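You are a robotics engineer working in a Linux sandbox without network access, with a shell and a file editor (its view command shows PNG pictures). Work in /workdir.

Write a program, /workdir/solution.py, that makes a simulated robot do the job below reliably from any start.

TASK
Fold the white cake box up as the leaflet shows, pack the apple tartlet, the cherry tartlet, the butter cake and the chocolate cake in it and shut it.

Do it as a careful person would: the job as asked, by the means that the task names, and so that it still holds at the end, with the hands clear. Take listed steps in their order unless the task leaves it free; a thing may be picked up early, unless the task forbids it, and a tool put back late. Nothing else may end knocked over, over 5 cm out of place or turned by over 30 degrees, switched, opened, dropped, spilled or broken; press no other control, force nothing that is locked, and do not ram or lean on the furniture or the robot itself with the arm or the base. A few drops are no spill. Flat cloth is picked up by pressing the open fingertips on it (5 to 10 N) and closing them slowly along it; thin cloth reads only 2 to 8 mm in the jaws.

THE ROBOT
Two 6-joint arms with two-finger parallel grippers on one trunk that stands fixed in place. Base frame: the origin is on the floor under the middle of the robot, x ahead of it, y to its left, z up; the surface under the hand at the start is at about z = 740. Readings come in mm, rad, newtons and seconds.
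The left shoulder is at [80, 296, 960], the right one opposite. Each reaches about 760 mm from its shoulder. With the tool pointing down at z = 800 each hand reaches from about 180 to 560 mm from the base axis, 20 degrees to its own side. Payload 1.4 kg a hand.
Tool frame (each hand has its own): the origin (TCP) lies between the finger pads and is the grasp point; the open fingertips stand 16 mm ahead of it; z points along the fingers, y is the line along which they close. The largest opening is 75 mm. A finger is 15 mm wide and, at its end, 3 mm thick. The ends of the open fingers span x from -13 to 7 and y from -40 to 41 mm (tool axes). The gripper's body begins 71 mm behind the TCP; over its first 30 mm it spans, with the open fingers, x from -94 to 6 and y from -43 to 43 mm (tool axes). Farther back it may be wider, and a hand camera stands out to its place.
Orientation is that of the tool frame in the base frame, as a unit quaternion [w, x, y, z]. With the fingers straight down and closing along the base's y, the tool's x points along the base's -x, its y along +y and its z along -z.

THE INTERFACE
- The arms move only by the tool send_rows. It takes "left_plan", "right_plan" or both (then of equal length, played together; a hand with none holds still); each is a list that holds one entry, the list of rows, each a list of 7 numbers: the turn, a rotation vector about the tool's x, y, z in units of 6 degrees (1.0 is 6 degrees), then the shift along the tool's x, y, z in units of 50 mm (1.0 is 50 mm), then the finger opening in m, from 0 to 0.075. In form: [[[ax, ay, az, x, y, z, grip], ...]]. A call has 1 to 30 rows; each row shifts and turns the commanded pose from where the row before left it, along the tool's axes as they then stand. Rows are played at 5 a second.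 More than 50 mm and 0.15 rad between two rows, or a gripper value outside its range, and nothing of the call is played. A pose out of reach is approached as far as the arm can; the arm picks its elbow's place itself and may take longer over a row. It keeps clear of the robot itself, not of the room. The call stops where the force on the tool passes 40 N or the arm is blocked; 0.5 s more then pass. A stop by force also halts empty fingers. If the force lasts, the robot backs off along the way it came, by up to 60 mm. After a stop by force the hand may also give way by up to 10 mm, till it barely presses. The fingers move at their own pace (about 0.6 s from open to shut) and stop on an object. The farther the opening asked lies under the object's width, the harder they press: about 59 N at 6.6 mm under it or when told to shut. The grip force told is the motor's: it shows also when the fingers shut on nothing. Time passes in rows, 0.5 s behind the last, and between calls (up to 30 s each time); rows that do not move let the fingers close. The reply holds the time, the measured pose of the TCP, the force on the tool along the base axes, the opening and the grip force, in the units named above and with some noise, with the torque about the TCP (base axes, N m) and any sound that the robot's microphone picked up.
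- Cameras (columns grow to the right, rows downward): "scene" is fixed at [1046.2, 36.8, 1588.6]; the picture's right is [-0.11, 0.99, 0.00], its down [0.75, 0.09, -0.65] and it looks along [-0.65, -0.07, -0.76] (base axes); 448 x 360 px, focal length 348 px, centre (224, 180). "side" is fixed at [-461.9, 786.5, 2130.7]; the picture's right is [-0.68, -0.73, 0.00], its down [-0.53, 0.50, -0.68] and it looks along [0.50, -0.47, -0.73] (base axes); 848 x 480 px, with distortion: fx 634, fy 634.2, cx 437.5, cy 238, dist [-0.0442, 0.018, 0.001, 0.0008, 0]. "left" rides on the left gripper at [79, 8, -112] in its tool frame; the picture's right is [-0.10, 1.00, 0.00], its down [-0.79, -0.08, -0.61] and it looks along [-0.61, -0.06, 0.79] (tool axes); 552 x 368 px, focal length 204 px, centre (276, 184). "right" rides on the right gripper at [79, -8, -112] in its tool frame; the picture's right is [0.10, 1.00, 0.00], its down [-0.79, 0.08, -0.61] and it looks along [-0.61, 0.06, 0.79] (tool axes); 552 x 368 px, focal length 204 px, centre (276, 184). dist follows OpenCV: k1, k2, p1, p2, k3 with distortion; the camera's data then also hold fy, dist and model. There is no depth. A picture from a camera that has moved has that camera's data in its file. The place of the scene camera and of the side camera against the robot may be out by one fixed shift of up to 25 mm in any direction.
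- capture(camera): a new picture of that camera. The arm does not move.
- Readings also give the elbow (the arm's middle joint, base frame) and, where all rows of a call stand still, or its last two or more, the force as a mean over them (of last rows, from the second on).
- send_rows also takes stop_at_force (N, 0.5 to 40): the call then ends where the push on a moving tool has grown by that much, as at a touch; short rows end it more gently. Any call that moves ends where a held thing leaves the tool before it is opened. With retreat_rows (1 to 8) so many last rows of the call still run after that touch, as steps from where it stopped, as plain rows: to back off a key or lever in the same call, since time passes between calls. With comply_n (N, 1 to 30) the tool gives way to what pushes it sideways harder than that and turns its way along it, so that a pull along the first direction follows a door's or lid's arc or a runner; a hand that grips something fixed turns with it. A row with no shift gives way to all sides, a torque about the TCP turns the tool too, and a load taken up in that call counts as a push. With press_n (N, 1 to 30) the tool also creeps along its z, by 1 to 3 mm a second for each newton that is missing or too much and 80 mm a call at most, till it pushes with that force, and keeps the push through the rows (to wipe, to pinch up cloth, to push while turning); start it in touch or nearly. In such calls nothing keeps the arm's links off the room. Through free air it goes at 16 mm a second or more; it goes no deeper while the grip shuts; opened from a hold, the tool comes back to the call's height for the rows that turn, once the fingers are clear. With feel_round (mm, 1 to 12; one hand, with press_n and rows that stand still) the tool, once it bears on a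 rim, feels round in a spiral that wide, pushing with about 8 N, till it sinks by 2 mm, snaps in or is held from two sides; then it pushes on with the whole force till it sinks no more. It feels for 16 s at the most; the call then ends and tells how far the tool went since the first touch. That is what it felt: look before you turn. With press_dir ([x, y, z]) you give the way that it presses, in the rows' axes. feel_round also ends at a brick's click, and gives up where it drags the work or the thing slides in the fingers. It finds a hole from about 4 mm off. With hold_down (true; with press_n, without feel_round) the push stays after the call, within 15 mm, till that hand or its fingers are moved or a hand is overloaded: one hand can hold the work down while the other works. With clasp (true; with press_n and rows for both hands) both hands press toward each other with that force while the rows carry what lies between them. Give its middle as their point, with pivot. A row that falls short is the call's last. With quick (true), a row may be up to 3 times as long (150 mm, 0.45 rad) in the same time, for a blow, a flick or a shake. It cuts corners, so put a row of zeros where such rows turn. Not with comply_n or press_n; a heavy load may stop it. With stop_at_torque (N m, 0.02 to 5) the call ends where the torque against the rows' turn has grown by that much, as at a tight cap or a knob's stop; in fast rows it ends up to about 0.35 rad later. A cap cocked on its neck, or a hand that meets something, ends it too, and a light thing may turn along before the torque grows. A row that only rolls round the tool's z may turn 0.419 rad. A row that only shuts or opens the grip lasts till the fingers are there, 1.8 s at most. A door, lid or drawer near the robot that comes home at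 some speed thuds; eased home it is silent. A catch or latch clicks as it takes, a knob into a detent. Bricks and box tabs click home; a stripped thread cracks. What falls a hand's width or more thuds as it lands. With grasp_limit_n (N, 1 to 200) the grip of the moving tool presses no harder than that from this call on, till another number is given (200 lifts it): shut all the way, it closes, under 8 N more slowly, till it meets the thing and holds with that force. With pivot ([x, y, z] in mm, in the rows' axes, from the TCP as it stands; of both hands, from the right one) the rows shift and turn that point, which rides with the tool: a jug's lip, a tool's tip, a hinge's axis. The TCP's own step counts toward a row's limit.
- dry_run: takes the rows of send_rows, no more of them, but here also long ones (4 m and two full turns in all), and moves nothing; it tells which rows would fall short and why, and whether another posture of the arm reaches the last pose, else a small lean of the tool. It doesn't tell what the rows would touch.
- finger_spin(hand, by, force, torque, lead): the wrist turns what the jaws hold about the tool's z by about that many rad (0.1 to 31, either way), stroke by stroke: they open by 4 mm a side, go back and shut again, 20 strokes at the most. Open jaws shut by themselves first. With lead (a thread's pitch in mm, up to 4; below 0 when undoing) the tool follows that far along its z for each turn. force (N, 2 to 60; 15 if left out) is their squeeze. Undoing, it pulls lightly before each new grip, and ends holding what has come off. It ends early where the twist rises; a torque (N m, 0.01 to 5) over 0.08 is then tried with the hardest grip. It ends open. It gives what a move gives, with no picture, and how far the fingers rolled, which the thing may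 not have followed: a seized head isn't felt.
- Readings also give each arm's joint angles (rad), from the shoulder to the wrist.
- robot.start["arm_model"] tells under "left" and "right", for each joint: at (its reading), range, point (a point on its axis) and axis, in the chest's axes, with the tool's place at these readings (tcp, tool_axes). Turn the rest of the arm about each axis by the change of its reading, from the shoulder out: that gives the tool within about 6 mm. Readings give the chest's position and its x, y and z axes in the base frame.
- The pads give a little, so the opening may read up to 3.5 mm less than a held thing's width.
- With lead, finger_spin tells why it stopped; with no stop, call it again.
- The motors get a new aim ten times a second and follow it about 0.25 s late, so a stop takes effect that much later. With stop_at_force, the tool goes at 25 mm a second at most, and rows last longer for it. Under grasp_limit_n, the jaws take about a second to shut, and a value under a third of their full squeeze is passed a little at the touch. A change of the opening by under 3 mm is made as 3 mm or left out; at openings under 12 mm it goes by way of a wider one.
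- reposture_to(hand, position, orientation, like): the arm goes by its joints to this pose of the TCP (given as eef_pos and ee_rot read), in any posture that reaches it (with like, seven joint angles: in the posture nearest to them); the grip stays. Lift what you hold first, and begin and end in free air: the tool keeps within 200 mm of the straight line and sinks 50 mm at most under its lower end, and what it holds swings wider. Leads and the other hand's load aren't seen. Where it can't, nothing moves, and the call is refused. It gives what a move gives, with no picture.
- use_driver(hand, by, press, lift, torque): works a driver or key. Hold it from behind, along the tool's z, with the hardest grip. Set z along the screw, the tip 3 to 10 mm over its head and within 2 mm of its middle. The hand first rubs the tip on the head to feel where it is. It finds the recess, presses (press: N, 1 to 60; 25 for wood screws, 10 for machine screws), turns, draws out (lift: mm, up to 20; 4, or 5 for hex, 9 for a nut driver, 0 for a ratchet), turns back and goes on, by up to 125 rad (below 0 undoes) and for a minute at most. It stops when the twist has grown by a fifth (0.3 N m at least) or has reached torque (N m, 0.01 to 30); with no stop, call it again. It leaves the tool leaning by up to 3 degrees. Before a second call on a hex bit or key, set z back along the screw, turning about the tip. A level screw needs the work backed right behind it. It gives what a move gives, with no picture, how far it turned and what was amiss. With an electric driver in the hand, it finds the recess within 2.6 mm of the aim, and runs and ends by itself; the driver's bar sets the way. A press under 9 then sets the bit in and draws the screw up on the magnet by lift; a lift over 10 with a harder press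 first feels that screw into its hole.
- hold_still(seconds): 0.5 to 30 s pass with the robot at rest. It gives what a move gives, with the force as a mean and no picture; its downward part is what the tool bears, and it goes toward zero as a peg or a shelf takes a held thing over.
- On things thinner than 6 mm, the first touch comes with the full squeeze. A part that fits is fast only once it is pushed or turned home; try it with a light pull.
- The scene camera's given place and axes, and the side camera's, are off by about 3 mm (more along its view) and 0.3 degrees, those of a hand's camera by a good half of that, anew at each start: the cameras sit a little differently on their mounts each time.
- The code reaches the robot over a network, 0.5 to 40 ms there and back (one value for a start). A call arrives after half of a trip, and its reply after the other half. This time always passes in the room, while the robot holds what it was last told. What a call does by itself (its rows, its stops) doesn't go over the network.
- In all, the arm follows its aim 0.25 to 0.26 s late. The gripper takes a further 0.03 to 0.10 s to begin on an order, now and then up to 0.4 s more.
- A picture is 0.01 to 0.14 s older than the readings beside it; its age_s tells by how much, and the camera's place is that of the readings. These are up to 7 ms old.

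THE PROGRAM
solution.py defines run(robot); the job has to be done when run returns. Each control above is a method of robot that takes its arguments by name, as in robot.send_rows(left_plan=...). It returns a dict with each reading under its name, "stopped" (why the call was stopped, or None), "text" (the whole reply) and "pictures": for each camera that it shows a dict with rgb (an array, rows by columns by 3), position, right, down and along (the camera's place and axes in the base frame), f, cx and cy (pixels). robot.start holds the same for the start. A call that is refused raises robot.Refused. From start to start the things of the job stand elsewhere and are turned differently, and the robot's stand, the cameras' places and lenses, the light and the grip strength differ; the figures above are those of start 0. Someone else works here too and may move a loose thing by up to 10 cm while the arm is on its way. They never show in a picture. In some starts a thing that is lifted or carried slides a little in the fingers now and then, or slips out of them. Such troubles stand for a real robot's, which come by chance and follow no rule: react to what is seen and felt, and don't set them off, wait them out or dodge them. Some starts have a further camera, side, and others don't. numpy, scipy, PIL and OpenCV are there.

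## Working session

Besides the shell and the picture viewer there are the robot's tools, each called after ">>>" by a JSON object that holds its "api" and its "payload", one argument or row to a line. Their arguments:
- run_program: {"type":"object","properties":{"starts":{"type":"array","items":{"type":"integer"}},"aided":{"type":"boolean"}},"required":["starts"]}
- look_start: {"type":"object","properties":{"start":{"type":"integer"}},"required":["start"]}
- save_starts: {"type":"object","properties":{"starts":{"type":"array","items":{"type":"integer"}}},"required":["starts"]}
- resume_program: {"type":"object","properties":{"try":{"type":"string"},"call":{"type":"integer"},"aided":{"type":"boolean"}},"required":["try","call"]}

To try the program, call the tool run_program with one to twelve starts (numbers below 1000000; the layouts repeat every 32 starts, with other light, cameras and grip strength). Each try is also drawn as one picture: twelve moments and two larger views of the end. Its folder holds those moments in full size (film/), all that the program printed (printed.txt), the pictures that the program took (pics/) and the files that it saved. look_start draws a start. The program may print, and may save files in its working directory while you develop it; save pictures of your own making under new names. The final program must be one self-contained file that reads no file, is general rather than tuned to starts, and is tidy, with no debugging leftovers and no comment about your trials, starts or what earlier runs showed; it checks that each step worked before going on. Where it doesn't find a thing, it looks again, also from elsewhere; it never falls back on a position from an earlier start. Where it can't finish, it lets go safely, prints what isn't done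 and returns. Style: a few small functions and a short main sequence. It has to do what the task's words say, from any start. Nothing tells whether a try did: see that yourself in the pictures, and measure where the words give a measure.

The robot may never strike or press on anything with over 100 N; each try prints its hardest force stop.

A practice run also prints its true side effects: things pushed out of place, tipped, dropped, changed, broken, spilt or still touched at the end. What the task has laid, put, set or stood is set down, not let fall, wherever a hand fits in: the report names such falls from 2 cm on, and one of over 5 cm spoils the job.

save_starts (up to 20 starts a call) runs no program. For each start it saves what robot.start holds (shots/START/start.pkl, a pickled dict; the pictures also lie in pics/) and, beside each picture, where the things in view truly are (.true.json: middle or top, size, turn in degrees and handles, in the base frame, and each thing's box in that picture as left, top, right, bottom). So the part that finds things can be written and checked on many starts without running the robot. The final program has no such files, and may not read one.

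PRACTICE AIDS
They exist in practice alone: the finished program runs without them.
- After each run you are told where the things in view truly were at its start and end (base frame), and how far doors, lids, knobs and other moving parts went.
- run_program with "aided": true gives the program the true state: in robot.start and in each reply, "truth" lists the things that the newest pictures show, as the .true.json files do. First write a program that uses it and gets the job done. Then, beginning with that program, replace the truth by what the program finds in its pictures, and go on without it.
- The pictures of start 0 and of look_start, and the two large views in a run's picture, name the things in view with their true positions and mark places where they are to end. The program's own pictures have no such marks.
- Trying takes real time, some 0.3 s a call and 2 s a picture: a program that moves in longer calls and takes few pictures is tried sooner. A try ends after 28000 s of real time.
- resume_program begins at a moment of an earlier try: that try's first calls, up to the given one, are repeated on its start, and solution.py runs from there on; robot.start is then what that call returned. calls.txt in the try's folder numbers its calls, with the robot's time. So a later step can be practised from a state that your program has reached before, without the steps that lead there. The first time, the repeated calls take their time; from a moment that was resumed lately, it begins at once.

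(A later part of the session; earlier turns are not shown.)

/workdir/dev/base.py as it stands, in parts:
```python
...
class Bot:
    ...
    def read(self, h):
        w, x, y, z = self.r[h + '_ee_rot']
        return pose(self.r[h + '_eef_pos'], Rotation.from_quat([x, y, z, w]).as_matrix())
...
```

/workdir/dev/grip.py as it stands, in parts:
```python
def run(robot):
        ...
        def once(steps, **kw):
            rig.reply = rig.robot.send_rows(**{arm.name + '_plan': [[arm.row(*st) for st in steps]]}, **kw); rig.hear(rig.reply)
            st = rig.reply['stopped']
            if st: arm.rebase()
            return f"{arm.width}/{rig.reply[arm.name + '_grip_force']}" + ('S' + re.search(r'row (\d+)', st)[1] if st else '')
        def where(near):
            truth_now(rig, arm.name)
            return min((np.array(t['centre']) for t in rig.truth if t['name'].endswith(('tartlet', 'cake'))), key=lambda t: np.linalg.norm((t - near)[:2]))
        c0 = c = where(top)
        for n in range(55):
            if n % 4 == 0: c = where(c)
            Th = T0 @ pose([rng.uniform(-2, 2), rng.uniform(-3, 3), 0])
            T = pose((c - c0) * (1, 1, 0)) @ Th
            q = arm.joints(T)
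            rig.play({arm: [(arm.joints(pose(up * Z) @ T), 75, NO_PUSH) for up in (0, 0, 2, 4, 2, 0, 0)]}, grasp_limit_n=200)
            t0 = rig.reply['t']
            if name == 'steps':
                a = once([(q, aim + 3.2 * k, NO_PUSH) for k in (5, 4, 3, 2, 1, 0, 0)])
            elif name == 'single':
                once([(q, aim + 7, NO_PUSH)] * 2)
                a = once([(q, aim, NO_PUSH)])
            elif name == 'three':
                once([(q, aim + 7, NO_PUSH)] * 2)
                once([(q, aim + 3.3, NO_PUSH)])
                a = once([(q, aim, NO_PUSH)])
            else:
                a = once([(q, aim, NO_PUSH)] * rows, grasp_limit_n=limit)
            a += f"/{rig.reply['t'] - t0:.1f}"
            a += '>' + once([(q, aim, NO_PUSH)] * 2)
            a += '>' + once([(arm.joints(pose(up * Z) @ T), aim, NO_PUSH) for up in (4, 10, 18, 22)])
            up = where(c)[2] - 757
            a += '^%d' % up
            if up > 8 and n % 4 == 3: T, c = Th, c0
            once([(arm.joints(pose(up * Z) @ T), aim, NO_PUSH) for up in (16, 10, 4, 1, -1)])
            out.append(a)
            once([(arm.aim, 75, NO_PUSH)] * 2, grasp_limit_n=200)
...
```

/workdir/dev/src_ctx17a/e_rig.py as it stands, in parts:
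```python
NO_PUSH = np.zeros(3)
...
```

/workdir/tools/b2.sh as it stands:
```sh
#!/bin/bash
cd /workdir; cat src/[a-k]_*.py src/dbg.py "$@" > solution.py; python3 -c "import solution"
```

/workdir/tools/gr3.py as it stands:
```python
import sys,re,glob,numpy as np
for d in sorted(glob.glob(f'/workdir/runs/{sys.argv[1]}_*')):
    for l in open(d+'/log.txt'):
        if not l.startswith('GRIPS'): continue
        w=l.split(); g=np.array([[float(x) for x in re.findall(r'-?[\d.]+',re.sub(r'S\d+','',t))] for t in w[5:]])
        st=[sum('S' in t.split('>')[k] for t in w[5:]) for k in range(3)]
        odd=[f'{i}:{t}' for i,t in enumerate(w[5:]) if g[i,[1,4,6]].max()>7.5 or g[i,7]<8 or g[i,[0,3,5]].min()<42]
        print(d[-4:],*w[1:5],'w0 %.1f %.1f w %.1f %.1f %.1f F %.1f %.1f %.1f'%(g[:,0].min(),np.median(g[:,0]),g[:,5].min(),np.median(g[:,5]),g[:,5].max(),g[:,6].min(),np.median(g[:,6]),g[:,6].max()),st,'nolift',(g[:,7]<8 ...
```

>>> {"api": "run_program", "payload": {
  "starts": [1153,1290,1447,1190],
  "aided": true
}}

```text
start 1153: the program ran to its end; ended at 2322 s after 1828 calls; force stops 0; side effects: apple tartlet broken; tartlet board was pushed out of place; picture: runs/071_start1153/film.png
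truly, at the start (base frame, mm): white cake box middle [429.0, -17.0, 741.0], turned -68.0 degrees; apple tartlet middle [360.0, 259.0, 757.0], turned 4.0 degrees; white cake box inside top [431.0, -17.0, 743.0], turned -68.0 degrees; cherry tartlet middle [354.0, 345.0, 757.0], turned 44.0 degrees; butter cake middle [531.0, -291.0, 757.0], turned -100.0 degrees; chocolate cake middle [531.0, -377.0, 757.0], turned -60.0 degrees; white cake box right front ear middle [377.0, -157.0, 741.0], turned to -0.0 degrees (shut 90.0, open 0.0); white cake box wall top middle [313.0, -64.0, 741.0], turned to -0.0 degrees (shut 90.0, open 0.0); white cake box inner wall middle [289.0, -73.0, 741.0], turned to 0.0 degrees (shut 90.0, open 0.0); white cake box front wall middle [338.0, -54.0, 741.0], turned to -0.0 degrees (shut 90.0, open 0.0); white cake box right side middle [470.0, -120.0, 741.0], turned to 0.0 degrees (shut 90.0, open 0.0); white cake box left front ear middle [295.0, 48.0, 741.0], turned to -0.0 degrees (shut 90.0, open 0.0); white cake box left side middle [388.0, 85.0, 741.0], turned to 0.0 degrees (shut 90.0, open 0.0); white cake box right back ear middle [560.0, -84.0, 741.0], turned to 0.0 degrees (shut 90.0, open 0.0); tartlet board middle [357.0, 302.0, 744.0], turned 4.0 degrees; cake board middle [531.0, -334.0, 744.0], turned -180.0 degrees
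truly, at the end (base frame, mm): white cake box middle [429.0, -17.0, 741.0], turned -68.0 degrees; apple tartlet middle [395.0, 185.0, 757.0], turned -15.0 degrees; white cake box inside top [431.0, -17.0, 743.0], turned -68.0 degrees; cherry tartlet middle [344.0, 351.0, 749.0], turned 4.0 degrees; butter cake middle [524.0, -291.0, 757.0], turned -101.0 degrees; chocolate cake middle [528.0, -381.0, 757.0], turned -58.0 degrees; tartlet board middle [403.0, 226.0, 744.0], turned -9.0 degrees; white cake box right front ear middle [377.0, -157.0, 741.0], turned to -0.0 degrees (shut 90.0, open 0.0); cake board middle [529.0, -332.0, 744.0], turned 179.0 degrees; white cake box inner wall middle [289.0, -73.0, 741.0], turned to 0.0 degrees (shut 90.0, open 0.0); white cake box wall top middle [313.0, -64.0, 741.0], turned to -0.0 degrees (shut 90.0, open 0.0); white cake box right side middle [470.0, -120.0, 741.0], turned to 0.0 degrees (shut 90.0, open 0.0); white cake box left side middle [388.0, 85.0, 741.0], turned to 0.0 degrees (shut 90.0, open 0.0); white cake box front wall middle [338.0, -54.0, 741.0], turned to -0.0 degrees (shut 90.0, open 0.0); white cake box left back ear middle [478.0, 121.0, 741.0], turned to 0.0 degrees (shut 90.0, open 0.0); white cake box left front ear middle [295.0, 48.0, 741.0], turned to -0.0 degrees (shut 90.0, open 0.0)
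truly, parts that move: white cake box right front ear turns from 90 (shut) to 0 (open) degrees: -0 at the start, -0 to -0 on the way, -0 at the end; white cake box wall top turns from 90 (shut) to 0 (open) degrees: -0 at the start, -0 to -0 on the way, -0 at the end; white cake box inner wall turns from 90 (shut) to 0 (open) degrees: 0 at the start, 0 to 0 on the way, 0 at the end; white cake box front wall turns from 90 (shut) to 0 (open) degrees: -0 at the start, -0 to -0 on the way, -0 at the end; white cake box right side turns from 90 (shut) to 0 (open) degrees: 0 at the start, 0 to 0 on the way, 0 at the end; white cake box left front ear turns from 90 (shut) to 0 (open) degrees: -0 at the start, -0 to -0 on the way, -0 at the end; white cake box left side turns from 90 (shut) to 0 (open) degrees: 0 at the start, 0 to 0 on the way, 0 at the end; white cake box right back ear turns from 90 (shut) to 0 (open) degrees: 0 at the start, 0 to 0 on the way, 0 at the end

start 1290: the program ran to its end; ended at 2266 s after 1825 calls; force stops 0; side effects: cherry tartlet broken; chocolate cake broken; picture: runs/071_start1290/film.png
truly, at the start (base frame, mm): white cake box middle [391.0, 61.0, 741.0], turned -112.0 degrees; apple tartlet middle [317.0, 340.0, 757.0], turned -79.0 degrees; white cake box inside top [392.0, 60.0, 743.0], turned -112.0 degrees; cherry tartlet middle [401.0, 357.0, 757.0], turned -39.0 degrees; butter cake middle [327.0, -239.0, 757.0], turned -57.0 degrees; chocolate cake middle [385.0, -303.0, 757.0], turned -17.0 degrees; white cake box right side middle [349.0, -41.0, 741.0], turned to 0.0 degrees (shut 90.0, open 0.0); white cake box right front ear middle [257.0, -3.0, 741.0], turned to -0.0 degrees (shut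 90.0, open 0.0); white cake box right back ear middle [439.0, -78.0, 741.0], turned to 0.0 degrees (shut 90.0, open 0.0); white cake box left front ear middle [340.0, 201.0, 741.0], turned to -0.0 degrees (shut 90.0, open 0.0); white cake box wall top middle [276.0, 108.0, 741.0], turned to -0.0 degrees (shut 90.0, open 0.0); white cake box inner wall middle [251.0, 118.0, 741.0], turned to 0.0 degrees (shut 90.0, open 0.0); white cake box front wall middle [300.0, 98.0, 741.0], turned to -0.0 degrees (shut 90.0, open 0.0); cake board middle [356.0, -271.0, 744.0], turned -137.0 degrees; white cake box back wall middle [481.0, 24.0, 741.0], turned to -0.0 degrees (shut 90.0, open 0.0); white cake box right lid wing middle [532.0, -105.0, 741.0], turned to 0.0 degrees (shut 90.0, open 0.0)
truly, at the end (base frame, mm): white cake box middle [391.0, 61.0, 741.0], turned -112.0 degrees; apple tartlet middle [309.0, 350.0, 757.0], turned -70.0 degrees; white cake box inside top [392.0, 60.0, 743.0], turned -112.0 degrees; cherry tartlet middle [394.0, 361.0, 757.0], turned -45.0 degrees; butter cake middle [322.0, -247.0, 757.0], turned -66.0 degrees; chocolate cake middle [379.0, -305.0, 757.0], turned -12.0 degrees; tartlet board middle [358.0, 348.0, 744.0], turned -79.0 degrees; cake board middle [356.0, -265.0, 744.0], turned -139.0 degrees; white cake box left front ear middle [340.0, 201.0, 741.0], turned to -0.0 degrees (shut 90.0, open 0.0); white cake box inner wall middle [251.0, 118.0, 741.0], turned to 0.0 degrees (shut 90.0, open 0.0); white cake box left side middle [433.0, 163.0, 741.0], turned to 0.0 degrees (shut 90.0, open 0.0); white cake box wall top middle [276.0, 108.0, 741.0], turned to -0.0 degrees (shut 90.0, open 0.0); white cake box front wall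 middle [300.0, 98.0, 741.0], turned to -0.0 degrees (shut 90.0, open 0.0); white cake box right back ear middle [439.0, -78.0, 741.0], turned to 0.0 degrees (shut 90.0, open 0.0); white cake box right side middle [349.0, -41.0, 741.0], turned to 0.0 degrees (shut 90.0, open 0.0); white cake box left back ear middle [523.0, 125.0, 741.0], turned to 0.0 degrees (shut 90.0, open 0.0)
truly, parts that move: white cake box right side turns from 90 (shut) to 0 (open) degrees: 0 at the start, 0 to 0 on the way, 0 at the end; white cake box right front ear turns from 90 (shut) to 0 (open) degrees: -0 at the start, -0 to -0 on the way, -0 at the end; white cake box right back ear turns from 90 (shut) to 0 (open) degrees: 0 at the start, 0 to 0 on the way, 0 at the end; white cake box left front ear turns from 90 (shut) to 0 (open) degrees: -0 at the start, -0 to -0 on the way, -0 at the end; white cake box wall top turns from 90 (shut) to 0 (open) degrees: -0 at the start, -0 to -0 on the way, -0 at the end; white cake box inner wall turns from 90 (shut) to 0 (open) degrees: 0 at the start, 0 to 0 on the way, 0 at the end; white cake box front wall turns from 90 (shut) to 0 (open) degrees: -0 at the start, -0 to -0 on the way, -0 at the end; white cake box back wall turns from 90 (shut) to 0 (open) degrees: -0 at the start, -0 to -0 on the way, -0 at the end

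start 1447: the program ran to its end; ended at 2302 s after 1828 calls; force stops 0; side effects: chocolate cake broken; picture: runs/071_start1447/film.png
truly, at the start (base frame, mm): white cake box middle [457.0, -94.0, 741.0], turned -99.0 degrees; apple tartlet middle [342.0, 184.0, 757.0], turned -53.0 degrees; white cake box inside top [458.0, -94.0, 743.0], turned -99.0 degrees; cherry tartlet middle [410.0, 236.0, 757.0], turned -13.0 degrees; butter cake middle [451.0, -289.0, 757.0], turned -174.0 degrees; chocolate cake middle [368.0, -312.0, 757.0], turned -134.0 degrees; white cake box right front ear middle [340.0, -186.0, 741.0], turned to -0.0 degrees (shut 90.0, open 0.0); white cake box right side middle [439.0, -202.0, 741.0], turned to 0.0 degrees (shut 90.0, open 0.0); white cake box front wall middle [360.0, -78.0, 741.0], turned to -0.0 degrees (shut 90.0, open 0.0); white cake box wall top middle [334.0, -73.0, 741.0], turned to -0.0 degrees (shut 90.0, open 0.0); white cake box inner wall middle [307.0, -69.0, 741.0], turned to 0.0 degrees (shut 90.0, open 0.0); cake board middle [410.0, -300.0, 744.0], turned 106.0 degrees; white cake box left front ear middle [376.0, 31.0, 741.0], turned to -0.0 degrees (shut 90.0, open 0.0); white cake box right back ear middle [534.0, -218.0, 741.0], turned to 0.0 degrees (shut 90.0, open 0.0); white cake box back wall middle [553.0, -110.0, 741.0], turned to -0.0 degrees (shut 90.0, open 0.0); white cake box left side middle [475.0, 15.0, 741.0], turned to 0.0 degrees (shut 90.0, open 0.0)
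truly, at the end (base frame, mm): white cake box middle [457.0, -94.0, 741.0], turned -99.0 degrees; apple tartlet middle [337.0, 178.0, 757.0], turned -49.0 degrees; white cake box inside top [458.0, -94.0, 743.0], turned -99.0 degrees; cherry tartlet middle [398.0, 242.0, 757.0], turned -22.0 degrees; butter cake middle [445.0, -296.0, 757.0], turned -166.0 degrees; chocolate cake middle [360.0, -318.0, 757.0], turned -125.0 degrees; cake board middle [406.0, -300.0, 744.0], turned 106.0 degrees; tartlet board middle [372.0, 203.0, 744.0], turned -54.0 degrees; white cake box right front ear middle [340.0, -186.0, 741.0], turned to -0.0 degrees (shut 90.0, open 0.0); white cake box right side middle [439.0, -202.0, 741.0], turned to 0.0 degrees (shut 90.0, open 0.0); white cake box right back ear middle [534.0, -218.0, 741.0], turned to 0.0 degrees (shut 90.0, open 0.0); white cake box wall top middle [334.0, -73.0, 741.0], turned to -0.0 degrees (shut 90.0, open 0.0); white cake box inner wall middle [307.0, -69.0, 741.0], turned to 0.0 degrees (shut 90.0, open 0.0); white cake box front wall middle [360.0, -78.0, 741.0], turned to -0.0 degrees (shut 90.0, open 0.0); white cake box left front ear middle [376.0, 31.0, 741.0], turned to -0.0 degrees (shut 90.0, open 0.0)
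truly, parts that move: white cake box right front ear turns from 90 (shut) to 0 (open) degrees: -0 at the start, -0 to -0 on the way, -0 at the end; white cake box right side turns from 90 (shut) to 0 (open) degrees: 0 at the start, 0 to 0 on the way, 0 at the end; white cake box front wall turns from 90 (shut) to 0 (open) degrees: -0 at the start, -0 to -0 on the way, -0 at the end; white cake box wall top turns from 90 (shut) to 0 (open) degrees: -0 at the start, -0 to -0 on the way, -0 at the end; white cake box inner wall turns from 90 (shut) to 0 (open) degrees: 0 at the start, 0 to 0 on the way, 0 at the end; white cake box left front ear turns from 90 (shut) to 0 (open) degrees: -0 at the start, -0 to -0 on the way, -0 at the end; white cake box right back ear turns from 90 (shut) to 0 (open) degrees: 0 at the start, 0 to 0 on the way, 0 at the end; white cake box back wall turns from 90 (shut) to 0 (open) degrees: -0 at the start, -0 to -0 on the way, -0 at the end

start 1190: the program ran to its end; ended at 2304 s after 1830 calls; force stops 0; side effects: none; picture: runs/071_start1190/film.png
truly, at the start (base frame, mm): white cake box middle [405.0, -21.0, 741.0], turned -102.0 degrees; apple tartlet middle [394.0, 322.0, 757.0], turned -24.0 degrees; white cake box inside top [407.0, -21.0, 743.0], turned -102.0 degrees; cherry tartlet middle [429.0, 401.0, 757.0], turned 16.0 degrees; butter cake middle [332.0, -402.0, 757.0], turned 2.0 degrees; chocolate cake middle [416.0, -385.0, 757.0], turned 42.0 degrees; white cake box right side middle [381.0, -129.0, 741.0], turned to 0.0 degrees (shut 90.0, open 0.0); white cake box right front ear middle [284.0, -107.0, 741.0], turned to -0.0 degrees (shut 90.0, open 0.0); white cake box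 right back ear middle [476.0, -149.0, 741.0], turned to 0.0 degrees (shut 90.0, open 0.0); white cake box inner wall middle [258.0, 12.0, 741.0], turned to 0.0 degrees (shut 90.0, open 0.0); white cake box left front ear middle [331.0, 108.0, 741.0], turned to -0.0 degrees (shut 90.0, open 0.0); white cake box wall top middle [283.0, 6.0, 741.0], turned to -0.0 degrees (shut 90.0, open 0.0); white cake box front wall middle [310.0, 0.0, 741.0], turned to -0.0 degrees (shut 90.0, open 0.0); white cake box back wall middle [501.0, -42.0, 741.0], turned to -0.0 degrees (shut 90.0, open 0.0); white cake box left side middle [429.0, 87.0, 741.0], turned to 0.0 degrees (shut 90.0, open 0.0); white cake box right lid wing middle [572.0, -160.0, 741.0], turned to 0.0 degrees (shut 90.0, open 0.0)
truly, at the end (base frame, mm): white cake box middle [405.0, -21.0, 741.0], turned -102.0 degrees; apple tartlet middle [385.0, 323.0, 757.0], turned -30.0 degrees; white cake box inside top [407.0, -21.0, 743.0], turned -102.0 degrees; cherry tartlet middle [426.0, 398.0, 757.0], turned 20.0 degrees; butter cake middle [324.0, -402.0, 757.0], turned 7.0 degrees; chocolate cake middle [413.0, -375.0, 757.0], turned 43.0 degrees; cake board middle [372.0, -391.0, 744.0], turned -78.0 degrees; tartlet board middle [410.0, 359.0, 744.0], turned -24.0 degrees; white cake box right front ear middle [284.0, -107.0, 741.0], turned to -0.0 degrees (shut 90.0, open 0.0); white cake box right side middle [381.0, -129.0, 741.0], turned to 0.0 degrees (shut 90.0, open 0.0); white cake box left front ear middle [331.0, 108.0, 741.0], turned to -0.0 degrees (shut 90.0, open 0.0); white cake box right back ear middle [476.0, -149.0, 741.0], turned to 0.0 degrees (shut 90.0, open 0.0); white cake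 box left side middle [429.0, 87.0, 741.0], turned to 0.0 degrees (shut 90.0, open 0.0); white cake box inner wall middle [258.0, 12.0, 741.0], turned to 0.0 degrees (shut 90.0, open 0.0); white cake box right lid wing middle [572.0, -160.0, 741.0], turned to 0.0 degrees (shut 90.0, open 0.0); white cake box wall top middle [283.0, 6.0, 741.0], turned to -0.0 degrees (shut 90.0, open 0.0)
truly, parts that move: white cake box right side turns from 90 (shut) to 0 (open) degrees: 0 at the start, 0 to 0 on the way, 0 at the end; white cake box right front ear turns from 90 (shut) to 0 (open) degrees: -0 at the start, -0 to -0 on the way, -0 at the end; white cake box right back ear turns from 90 (shut) to 0 (open) degrees: 0 at the start, 0 to 0 on the way, 0 at the end; white cake box inner wall turns from 90 (shut) to 0 (open) degrees: 0 at the start, 0 to 0 on the way, 0 at the end; white cake box left front ear turns from 90 (shut) to 0 (open) degrees: -0 at the start, -0 to -0 on the way, -0 at the end; white cake box wall top turns from 90 (shut) to 0 (open) degrees: -0 at the start, -0 to -0 on the way, -0 at the end; white cake box front wall turns from 90 (shut) to 0 (open) degrees: -0 at the start, -0 to -0 on the way, -0 at the end; white cake box back wall turns from 90 (shut) to 0 (open) degrees: -0 at the start, -0 to -0 on the way, -0 at the end
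```

```bash
cd /workdir; python3 tools/gr3.py 071 | cut -c1-300
```

```text
1153 three 0 left 0 w0 37.6 44.5 w 43.4 44.6 45.4 F 0.4 1.4 3.0 [43, 1, 0] nolift 0 16:37.6/12.1S1/3.2>45.0/1.3>45.0/1.4^22 40:42.5/3.2S1/2.9>38.0/13.1>45.2/1.2^20
1153 L2 1 left 0 w0 40.9 41.9 w 39.8 41.9 47.7 F 0.0 0.1 4.4 [0, 0, 1] nolift 2 6:48.4/1.1/3.8>48.4/1.1>39.8/0.2S4^0 7:40.9/0.1/4.2>40.9/0.2>40.9/0.2^14 8:40.9/0.1/4.1>40.9/0.0>40.9/0.1^14
1153 steps 2 right 28 w0 43.7 44.8 w 43.7 44.8 45.4 F 0.1 1.7 4.0 [47, 1, 0] nolift 1 1:45.2/4.3/2.7>38.2/14.4S1>45.2/0.1^0
1153 single 3 right 0 w0 43.4 45.5 w 43.4 45.5 45.5 F 1.9 2.6 5.5 [6, 0, 1] nolift 0
1190 steps 0 left 0 w0 44.5 45.2 w 44.5 45.2 45.2 F 2.7 3.5 4.5 [50, 3, 3] nolift 1 47:45.2/3.6/2.1>45.2/3.2>45.2/3.0S1^0
1190 single 1 left 0 w0 45.2 45.2 w 45.2 45.2 45.6 F 2.6 3.2 4.1 [0, 0, 0] nolift 0
1190 three 2 right 0 w0 40.3 44.5 w 44.5 44.5 44.8 F 1.4 2.3 3.6 [52, 0, 0] nolift 0 7:40.3/26.2/3.6>44.8/11.8>44.8/1.4^23
1190 L2 3 right 0 w0 42.6 44.8 w 42.9 44.8 47.1 F 0.9 3.0 5.7 [0, 0, 0] nolift 0
1290 steps 0 left 0 w0 43.5 45.1 w 43.5 45.1 45.4 F 0.0 1.6 6.1 [8, 2, 0] nolift 1 4:45.4/12.8/2.9>44.9/1.5S1>45.1/2.0^21 6:43.9/39.7/2.6>45.4/1.8>45.4/1.6^22 18:44.3/16.1/2.8>45.6/2.2>45.4/0.0^0
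1290 single 1 left 0 w0 42.0 44.1 w 43.5 44.1 45.4 F 1.0 2.0 2.8 [54, 1, 0] nolift 0
1290 three 2 right 0 w0 42.8 44.1 w 43.5 44.1 45.1 F 0.9 2.0 3.0 [51, 1, 0] nolift 0 1:42.8/3.5/2.5>40.5/24.5>44.9/2.2^21
1290 L2 3 right 0 w0 40.9 43.7 w 40.9 43.7 47.5 F 1.1 1.9 6.0 [10, 0, 1] nolift 1 20:41.2/5.0S8/3.8>41.4/5.9>41.4/5.5^21 34:40.9/5.0S7/3.7>40.9/5.4>40.9/5.6^21 35:40.9/5.7S6/3.4>40.9/5.7>40.9/5.5^20
1447 three 0 left 0 w0 42.6 43.4 w 43.4 44.2 45.4 F 0.0 1.9 6.2 [9, 2, 0] nolift 3 14:44.5/10.2/4.2>44.2/1.7>44.2/2.1^22 15:44.2/1.6/3.4>45.6/1.4>44.8/0.0^0 21:43.4/44.0/4.0>45.1/2.6>44.8/1.5^20
1447 L2 1 left 0 w0 41.4 47.0 w 41.4 46.5 48.4 F 0.5 2.6 8.6 [3, 0, 0] nolift 0 15:41.7/8.3S8/3.8>41.7/8.2>41.7/8.6^18 46:41.4/7.9S8/3.8>41.4/8.2>41.4/8.0^22
1447 steps 2 right 0 w0 37.5 44.5 w 43.7 44.8 45.4 F 0.0 1.5 2.7 [53, 0, 0] nolift 2 0:43.1/8.0/3.0>45.4/0.0>44.8/0.0^0 21:41.2/7.5S7/2.0>44.8/1.3>44.8/1.8^20 22:45.4/0.1S7/2.0>37.5/12.2>44.8/1.4^20
1447 single 3 right 0 w0 37.2 45.1 w 43.4 45.1 45.4 F 0.1 1.3 3.9 [9, 0, 0] nolift 3 11:41.2/8.1/1.9>45.4/0.6>45.1/0.9^22 13:37.2/11.7/1.9>44.8/1.3>44.8/1.1^21 14:42.8/2.0/2.0>45.9/0.1>45.1/0.1^0
```

```bash
cd /workdir; python3 - <<'E'
import re
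s=open('dev/grip.py').read()
s=re.sub(r"methods = .*","methods = [('L2p75', 75, 0, 2), ('L2p615', 61.5, 0, 2), ('L3p75', 75, 0, 3), ('L15p615', 61.5, 0, 1.5)]",s)
a=s.index("            if name == 'steps':"); b=s.index("            a += f\"/{rig.reply['t']")
s=s[:a]+'''            if rows < 75: once([(q, rows, NO_PUSH)] * 2)
            t0 = rig.reply['t']
            a = once([(q, aim, NO_PUSH)] * (8 if rows == 75 else 3), grasp_limit_n=limit)
'''+s[b:]
s=s.replace('range(55)','range(45)')
open('dev/grip.py','w').write(s)
E
tools/b2.sh dev/grip.py
```

```text
(no output)
```

>>> {"api": "run_program", "payload": {
  "starts": [1153,1290,1447,1127],
  "aided": true
}}

```text
start 1153: the program crashed; ended at 592 s after 419 calls; force stops 0; side effects: apple tartlet broken; tartlet board was pushed out of place; picture: runs/072_start1153/film.png
truly, at the start (base frame, mm): white cake box middle [429.0, -17.0, 741.0], turned -68.0 degrees; apple tartlet middle [360.0, 259.0, 757.0], turned 4.0 degrees; white cake box inside top [431.0, -17.0, 743.0], turned -68.0 degrees; cherry tartlet middle [354.0, 345.0, 757.0], turned 44.0 degrees; butter cake middle [531.0, -291.0, 757.0], turned -100.0 degrees; chocolate cake middle [531.0, -377.0, 757.0], turned -60.0 degrees; white cake box right front ear middle [377.0, -157.0, 741.0], turned to -0.0 degrees (shut 90.0, open 0.0); white cake box wall top middle [313.0, -64.0, 741.0], turned to -0.0 degrees (shut 90.0, open 0.0); white cake box inner wall middle [289.0, -73.0, 741.0], turned to 0.0 degrees (shut 90.0, open 0.0); white cake box front wall middle [338.0, -54.0, 741.0], turned to -0.0 degrees (shut 90.0, open 0.0); white cake box right side middle [470.0, -120.0, 741.0], turned to 0.0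 degrees (shut 90.0, open 0.0); white cake box left front ear middle [295.0, 48.0, 741.0], turned to -0.0 degrees (shut 90.0, open 0.0); white cake box left side middle [388.0, 85.0, 741.0], turned to 0.0 degrees (shut 90.0, open 0.0); white cake box right back ear middle [560.0, -84.0, 741.0], turned to 0.0 degrees (shut 90.0, open 0.0); tartlet board middle [357.0, 302.0, 744.0], turned 4.0 degrees; cake board middle [531.0, -334.0, 744.0], turned -180.0 degrees
truly, at the end (base frame, mm): white cake box middle [429.0, -17.0, 741.0], turned -68.0 degrees; apple tartlet middle [355.0, 256.0, 749.0], turned -11.0 degrees; white cake box inside top [431.0, -17.0, 743.0], turned -68.0 degrees; cherry tartlet middle [388.0, 421.0, 757.0], turned 55.0 degrees; butter cake middle [531.0, -291.0, 757.0], turned -100.0 degrees; chocolate cake middle [531.0, -377.0, 757.0], turned -60.0 degrees; tartlet board middle [403.0, 391.0, 744.0], turned 18.0 degrees; white cake box left back ear middle [478.0, 121.0, 741.0], turned to 0.0 degrees (shut 90.0, open 0.0); white cake box left side middle [388.0, 85.0, 741.0], turned to 0.0 degrees (shut 90.0, open 0.0); white cake box left lid wing middle [571.0, 147.0, 741.0], turned to 0.0 degrees (shut 90.0, open 0.0); white cake box left front ear middle [295.0, 48.0, 741.0], turned to -0.0 degrees (shut 90.0, open 0.0); white cake box right front ear middle [377.0, -157.0, 741.0], turned to -0.0 degrees (shut 90.0, open 0.0); cake board middle [531.0, -334.0, 744.0], turned -180.0 degrees; white cake box back wall middle [520.0, 19.0, 741.0], turned to -0.0 degrees (shut 90.0, open 0.0); white cake box inner wall middle [289.0, -73.0, 741.0], turned to 0.0 degrees (shut 90.0, open 0.0); white cake box lid middle [606.0, 53.0, 741.0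], turned to 0.0 degrees (shut 90.0, open 0.0)
truly, parts that move: white cake box right front ear turns from 90 (shut) to 0 (open) degrees: -0 at the start, -0 to -0 on the way, -0 at the end; white cake box wall top turns from 90 (shut) to 0 (open) degrees: -0 at the start, -0 to -0 on the way, -0 at the end; white cake box inner wall turns from 90 (shut) to 0 (open) degrees: 0 at the start, 0 to 0 on the way, 0 at the end; white cake box front wall turns from 90 (shut) to 0 (open) degrees: -0 at the start, -0 to -0 on the way, -0 at the end; white cake box right side turns from 90 (shut) to 0 (open) degrees: 0 at the start, 0 to 0 on the way, 0 at the end; white cake box left front ear turns from 90 (shut) to 0 (open) degrees: -0 at the start, -0 to -0 on the way, -0 at the end; white cake box left side turns from 90 (shut) to 0 (open) degrees: 0 at the start, 0 to 0 on the way, 0 at the end; white cake box right back ear turns from 90 (shut) to 0 (open) degrees: 0 at the start, 0 to 0 on the way, 0 at the end
Traceback (most recent call last):
  File "solution.py", line 1860, in run
    seen, presses = cake_near(view, top), np.r_[np.zeros(9), 2, 4, 6, 7, 7]
                    ~~~~~~~~~^^^^^^^^^^^
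  File "solution.py", line 1483, in cake_near
    raise Trouble('a cake is not where it was')
<run_path>.Trouble: a cake is not where it was

start 1290: the program crashed; ended at 580 s after 371 calls; force stops 0; side effects: tartlet board was pushed out of place; picture: runs/072_start1290/film.png
truly, at the start (base frame, mm): white cake box middle [391.0, 61.0, 741.0], turned -112.0 degrees; apple tartlet middle [317.0, 340.0, 757.0], turned -79.0 degrees; white cake box inside top [392.0, 60.0, 743.0], turned -112.0 degrees; cherry tartlet middle [401.0, 357.0, 757.0], turned -39.0 degrees; butter cake middle [327.0, -239.0, 757.0], turned -57.0 degrees; chocolate cake middle [385.0, -303.0, 757.0], turned -17.0 degrees; white cake box right side middle [349.0, -41.0, 741.0], turned to 0.0 degrees (shut 90.0, open 0.0); white cake box right front ear middle [257.0, -3.0, 741.0], turned to -0.0 degrees (shut 90.0, open 0.0); white cake box right back ear middle [439.0, -78.0, 741.0], turned to 0.0 degrees (shut 90.0, open 0.0); white cake box left front ear middle [340.0, 201.0, 741.0], turned to -0.0 degrees (shut 90.0, open 0.0); white cake box wall top middle [276.0, 108.0, 741.0], turned to -0.0 degrees (shut 90.0, open 0.0); white cake box inner wall middle [251.0, 118.0, 741.0], turned to 0.0 degrees (shut 90.0, open 0.0); white cake box front wall middle [300.0, 98.0, 741.0], turned to -0.0 degrees (shut 90.0, open 0.0); cake board middle [356.0, -271.0, 744.0], turned -137.0 degrees; white cake box back wall middle [481.0, 24.0, 741.0], turned to -0.0 degrees (shut 90.0, open 0.0); white cake box right lid wing middle [532.0, -105.0, 741.0], turned to 0.0 degrees (shut 90.0, open 0.0)
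truly, at the end (base frame, mm): white cake box middle [404.0, 33.0, 742.0], turned -110.0 degrees; apple tartlet middle [309.0, 359.0, 749.0], turned -69.0 degrees; white cake box inside top [406.0, 32.0, 743.0], turned -110.0 degrees; cherry tartlet middle [405.0, 293.0, 757.0], turned -23.0 degrees; butter cake middle [327.0, -239.0, 757.0], turned -57.0 degrees; chocolate cake middle [385.0, -303.0, 757.0], turned -17.0 degrees; tartlet board middle [368.0, 267.0, 744.0], turned -62.0 degrees; white cake box left front ear middle [349.0, 171.0, 742.0], turned to -0.0 degrees (shut 90.0, open 0.0); white cake box left side middle [443.0, 136.0, 742.0], turned to -0.0 degrees (shut 90.0, open 0.0); cake board middle [356.0, -271.0, 744.0], turned -137.0 degrees; white cake box left back ear middle [534.0, 102.0, 741.0], turned to 0.0 degrees (shut 90.0, open 0.0); white cake box wall top middle [288.0, 76.0, 741.0], turned to 0.0 degrees (shut 90.0, open 0.0); white cake box inner wall middle [263.0, 86.0, 742.0], turned to 0.0 degrees (shut 90.0, open 0.0); white cake box front wall middle [313.0, 67.0, 742.0], turned to -0.0 degrees (shut 90.0, open 0.0); white cake box back wall middle [496.0, -1.0, 741.0], turned to 0.0 degrees (shut 90.0, open 0.0); white cake box left lid wing middle [620.0, 59.0, 741.0], turned to 0.0 degrees (shut 90.0, open 0.0)
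truly, parts that move: white cake box right side turns from 90 (shut) to 0 (open) degrees: 0 at the start, 0 to 0 on the way, -0 at the end; white cake box right front ear turns from 90 (shut) to 0 (open) degrees: -0 at the start, -0 to -0 on the way, 0 at the end; white cake box right back ear turns from 90 (shut) to 0 (open) degrees: 0 at the start, 0 to 0 on the way, 0 at the end; white cake box left front ear turns from 90 (shut) to 0 (open) degrees: -0 at the start, -0 to -0 on the way, -0 at the end; white cake box wall top turns from 90 (shut) to 0 (open) degrees: -0 at the start, -0 to -0 on the way, 0 at the end; white cake box inner wall turns from 90 (shut) to 0 (open) degrees: 0 at the start, 0 to 0 on the way, 0 at the end; white cake box front wall turns from 90 (shut) to 0 (open) degrees: -0 at the start, -0 to -0 on the way, -0 at the end; white cake box back wall turns from 90 (shut) to 0 (open) degrees: -0 at the start, -0 to -0 on the way, 0 at the end
Traceback (most recent call last):
  File "solution.py", line 1860, in run
    seen, presses = cake_near(view, top), np.r_[np.zeros(9), 2, 4, 6, 7, 7]
                    ~~~~~~~~~^^^^^^^^^^^
  File "solution.py", line 1483, in cake_near
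    raise Trouble('a cake is not where it was')
<run_path>.Trouble: a cake is not where it was

start 1447: the program ran to its end; ended at 2029 s after 1464 calls; force stops 0; side effects: none; picture: runs/072_start1447/film.png
truly, at the start (base frame, mm): white cake box middle [457.0, -94.0, 741.0], turned -99.0 degrees; apple tartlet middle [342.0, 184.0, 757.0], turned -53.0 degrees; white cake box inside top [458.0, -94.0, 743.0], turned -99.0 degrees; cherry tartlet middle [410.0, 236.0, 757.0], turned -13.0 degrees; butter cake middle [451.0, -289.0, 757.0], turned -174.0 degrees; chocolate cake middle [368.0, -312.0, 757.0], turned -134.0 degrees; white cake box right front ear middle [340.0, -186.0, 741.0], turned to -0.0 degrees (shut 90.0, open 0.0); white cake box right side middle [439.0, -202.0, 741.0], turned to 0.0 degrees (shut 90.0, open 0.0); white cake box front wall middle [360.0, -78.0, 741.0], turned to -0.0 degrees (shut 90.0, open 0.0); white cake box wall top middle [334.0, -73.0, 741.0], turned to -0.0 degrees (shut 90.0, open 0.0); white cake box inner wall middle [307.0, -69.0, 741.0], turned to 0.0 degrees (shut 90.0, open 0.0); cake board middle [410.0, -300.0, 744.0], turned 106.0 degrees; white cake box left front ear middle [376.0, 31.0, 741.0], turned to -0.0 degrees (shut 90.0, open 0.0); white cake box right back ear middle [534.0, -218.0, 741.0], turned to 0.0 degrees (shut 90.0, open 0.0); white cake box back wall middle [553.0, -110.0, 741.0], turned to -0.0 degrees (shut 90.0, open 0.0); white cake box left side middle [475.0, 15.0, 741.0], turned to 0.0 degrees (shut 90.0, open 0.0)
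truly, at the end (base frame, mm): white cake box middle [457.0, -94.0, 742.0], turned -99.0 degrees; apple tartlet middle [352.0, 73.0, 749.0], turned -49.0 degrees; white cake box inside top [458.0, -94.0, 743.0], turned -99.0 degrees; cherry tartlet middle [406.0, 239.0, 757.0], turned -14.0 degrees; butter cake middle [447.0, -287.0, 757.0], turned -167.0 degrees; chocolate cake middle [365.0, -312.0, 757.0], turned -124.0 degrees; cake board middle [408.0, -300.0, 744.0], turned 106.0 degrees; tartlet board middle [374.0, 211.0, 744.0], turned -54.0 degrees; white cake box right front ear middle [340.0, -186.0, 741.0], turned to -0.0 degrees (shut 90.0, open 0.0); white cake box right side middle [439.0, -202.0, 742.0], turned to 0.0 degrees (shut 90.0, open 0.0); white cake box right back ear middle [534.0, -218.0, 742.0], turned to 0.0 degrees (shut 90.0, open 0.0); white cake box wall top middle [334.0, -73.0, 741.0], turned to 0.0 degrees (shut 90.0, open 0.0); white cake box inner wall middle [307.0, -69.0, 741.0], turned to 0.0 degrees (shut 90.0, open 0.0); white cake box front wall middle [360.0, -78.0, 741.0], turned to -0.0 degrees (shut 90.0, open 0.0); white cake box left front ear middle [376.0, 31.0, 741.0], turned to -0.0 degrees (shut 90.0, open 0.0)
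truly, parts that move: white cake box right front ear turns from 90 (shut) to 0 (open) degrees: -0 at the start, -0 to -0 on the way, -0 at the end; white cake box right side turns from 90 (shut) to 0 (open) degrees: 0 at the start, 0 to 0 on the way, 0 at the end; white cake box front wall turns from 90 (shut) to 0 (open) degrees: -0 at the start, -0 to -0 on the way, -0 at the end; white cake box wall top turns from 90 (shut) to 0 (open) degrees: -0 at the start, -0 to -0 on the way, 0 at the end; white cake box inner wall turns from 90 (shut) to 0 (open) degrees: 0 at the start, 0 to 0 on the way, 0 at the end; white cake box left front ear turns from 90 (shut) to 0 (open) degrees: -0 at the start, -0 to -0 on the way, -0 at the end; white cake box right back ear turns from 90 (shut) to 0 (open) degrees: 0 at the start, 0 to 0 on the way, 0 at the end; white cake box back wall turns from 90 (shut) to 0 (open) degrees: -0 at the start, -0 to -0 on the way, -0 at the end

start 1127: the program crashed; ended at 609 s after 417 calls; force stops 1, the hardest at 40 N; side effects: tartlet board was pushed out of place; cake board was pushed out of place; picture: runs/072_start1127/film.png
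truly, at the start (base frame, mm): white cake box middle [457.0, -94.0, 741.0], turned -99.0 degrees; apple tartlet middle [342.0, 184.0, 757.0], turned -53.0 degrees; white cake box inside top [458.0, -94.0, 743.0], turned -99.0 degrees; cherry tartlet middle [410.0, 236.0, 757.0], turned -13.0 degrees; butter cake middle [451.0, -289.0, 757.0], turned -174.0 degrees; chocolate cake middle [368.0, -312.0, 757.0], turned -134.0 degrees; white cake box left front ear middle [376.0, 31.0, 741.0], turned to -0.0 degrees (shut 90.0, open 0.0); white cake box inner wall middle [307.0, -69.0, 741.0], turned to 0.0 degrees (shut 90.0, open 0.0); white cake box wall top middle [334.0, -73.0, 741.0], turned to -0.0 degrees (shut 90.0, open 0.0); white cake box front wall middle [360.0, -78.0, 741.0], turned to -0.0 degrees (shut 90.0, open 0.0); white cake box right front ear middle [340.0, -186.0, 741.0], turned to -0.0 degrees (shut 90.0, open 0.0); cake board middle [410.0, -300.0, 744.0], turned 106.0 degrees; white cake box right side middle [439.0, -202.0, 741.0], turned to 0.0 degrees (shut 90.0, open 0.0); tartlet board middle [376.0, 210.0, 744.0], turned -53.0 degrees; white cake box left side middle [475.0, 15.0, 741.0], turned to 0.0 degrees (shut 90.0, open 0.0); white cake box right back ear middle [534.0, -218.0, 741.0], turned to 0.0 degrees (shut 90.0, open 0.0)
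truly, at the end (base frame, mm): white cake box middle [456.0, -178.0, 742.0], turned -78.0 degrees; apple tartlet middle [340.0, 186.0, 749.0], turned -139.0 degrees; white cake box inside top [458.0, -178.0, 743.0], turned -78.0 degrees; cherry tartlet middle [424.0, 277.0, 757.0], turned -34.0 degrees; butter cake middle [462.0, -355.0, 757.0], turned -180.0 degrees; chocolate cake middle [377.0, -369.0, 757.0], turned -142.0 degrees; tartlet board middle [386.0, 272.0, 744.0], turned -77.0 degrees; white cake box right front ear middle [381.0, -306.0, 742.0], turned to 0.0 degrees (shut 90.0, open 0.0); cake board middle [421.0, -367.0, 744.0], turned 99.0 degrees; white cake box inner wall middle [308.0, -208.0, 742.0], turned to 0.0 degrees (shut 90.0, open 0.0); white cake box wall top middle [334.0, -203.0, 742.0], turned to 0.0 degrees (shut 90.0, open 0.0); white cake box front wall middle [361.0, -198.0, 742.0], turned to 0.0 degrees (shut 90.0, open 0.0); white cake box left side middle [434.0, -70.0, 742.0], turned to -0.1 degrees (shut 90.0, open 0.0); white cake box left back ear middle [530.0, -51.0, 742.0], turned to 0.0 degrees (shut 90.0, open 0.0); white cake box right side middle [478.0, -286.0, 742.0], turned to -0.0 degrees (shut 90.0, open 0.0); white cake box left front ear middle [336.0, -90.0, 742.0], turned to 0.0 degrees (shut 90.0, open 0.0)
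truly, parts that move: white cake box left front ear turns from 90 (shut) to 0 (open) degrees: -0 at the start, -0 to -0 on the way, 0 at the end; white cake box inner wall turns from 90 (shut) to 0 (open) degrees: 0 at the start, 0 to 0 on the way, 0 at the end; white cake box wall top turns from 90 (shut) to 0 (open) degrees: -0 at the start, -0 to -0 on the way, 0 at the end; white cake box front wall turns from 90 (shut) to 0 (open) degrees: -0 at the start, -0 to -0 on the way, 0 at the end; white cake box right front ear turns from 90 (shut) to 0 (open) degrees: -0 at the start, -0 to -0 on the way, 0 at the end; white cake box right side turns from 90 (shut) to 0 (open) degrees: 0 at the start, 0 to 0 on the way, -0 at the end; white cake box left side turns from 90 (shut) to 0 (open) degrees: 0 at the start, -0.1 to 0 on the way, -0.1 at the end; white cake box right back ear turns from 90 (shut) to 0 (open) degrees: 0 at the start, 0 to 0 on the way, 0 at the end
Traceback (most recent call last):
  File "solution.py", line 1860, in run
    seen, presses = cake_near(view, top), np.r_[np.zeros(9), 2, 4, 6, 7, 7]
                    ~~~~~~~~~^^^^^^^^^^^
  File "solution.py", line 1483, in cake_near
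    raise Trouble('a cake is not where it was')
<run_path>.Trouble: a cake is not where it was
```

```bash
cd /workdir; python3 tools/gr3.py 072 | cut -c1-260
```

```text
1127 L2p615 0 left 0 w0 0.0 44.8 w 0.0 44.8 49.2 F 0.0 4.5 45.9 [0, 0, 1] nolift 17 15:48.8/1.2/1.9>48.8/1.2>16.6/0.0S4^0 16:24.4/2.7/5.9>24.4/2.4>5.5/0.2^-2 17:0.0/8.7/4.9>0.0/9.0>0.0/9.0^-8
1153 L2p615 0 left 0 w0 40.1 42.5 w 39.1 42.1 46.4 F 1.1 3.4 6.3 [0, 0, 0] nolift 0 0:44.5/12.8/2.5>39.8/5.7>40.7/6.0^21 5:44.6/0.3/2.9>42.1/4.2>41.9/4.1^21 8:46.3/1.0/2.2>43.4/14.6>40.7/5.2^21
1290 L2p75 0 left 0 w0 27.9 46.2 w 11.3 46.2 48.5 F 0.1 2.6 6.4 [0, 0, 1] nolift 2 29:40.1/10.5/4.4>40.7/6.4>41.4/6.4^20 42:44.5/2.2/3.9>44.5/2.8>27.9/0.1S4^-8 43:27.9/3.4/6.9>27.9/3.4>11.3/0.2^-8
1447 L15p615 0 left 0 w0 0.0 45.4 w 0.0 45.1 49.3 F 0.0 2.6 22.9 [0, 0, 1] nolift 3 4:44.8/18.2/2.5>41.7/5.4>42.3/6.6^22 9:43.7/17.0/2.4>42.6/6.7>42.8/5.8^21 16:47.6/14.2/2.3>45.6/2.9>45.6/2.5^21
1447 L2p75 1 left 0 w0 46.2 48.4 w 46.2 48.4 48.7 F 1.0 1.7 3.4 [0, 0, 0] nolift 0
1447 L2p615 2 right 0 w0 39.8 42.6 w 40.0 42.6 47.3 F 1.2 2.9 6.4 [0, 0, 0] nolift 0 15:39.8/2.0/3.3>39.2/7.3>40.0/6.4^19 33:41.7/3.9/3.0>41.7/3.7>41.7/3.5^24 42:41.7/4.2/2.6>41.7/4.2>41.7/3.9^22
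1447 L3p75 3 right 0 w0 43.4 44.2 w 43.4 44.2 44.8 F 2.4 3.3 4.3 [0, 0, 0] nolift 0
```

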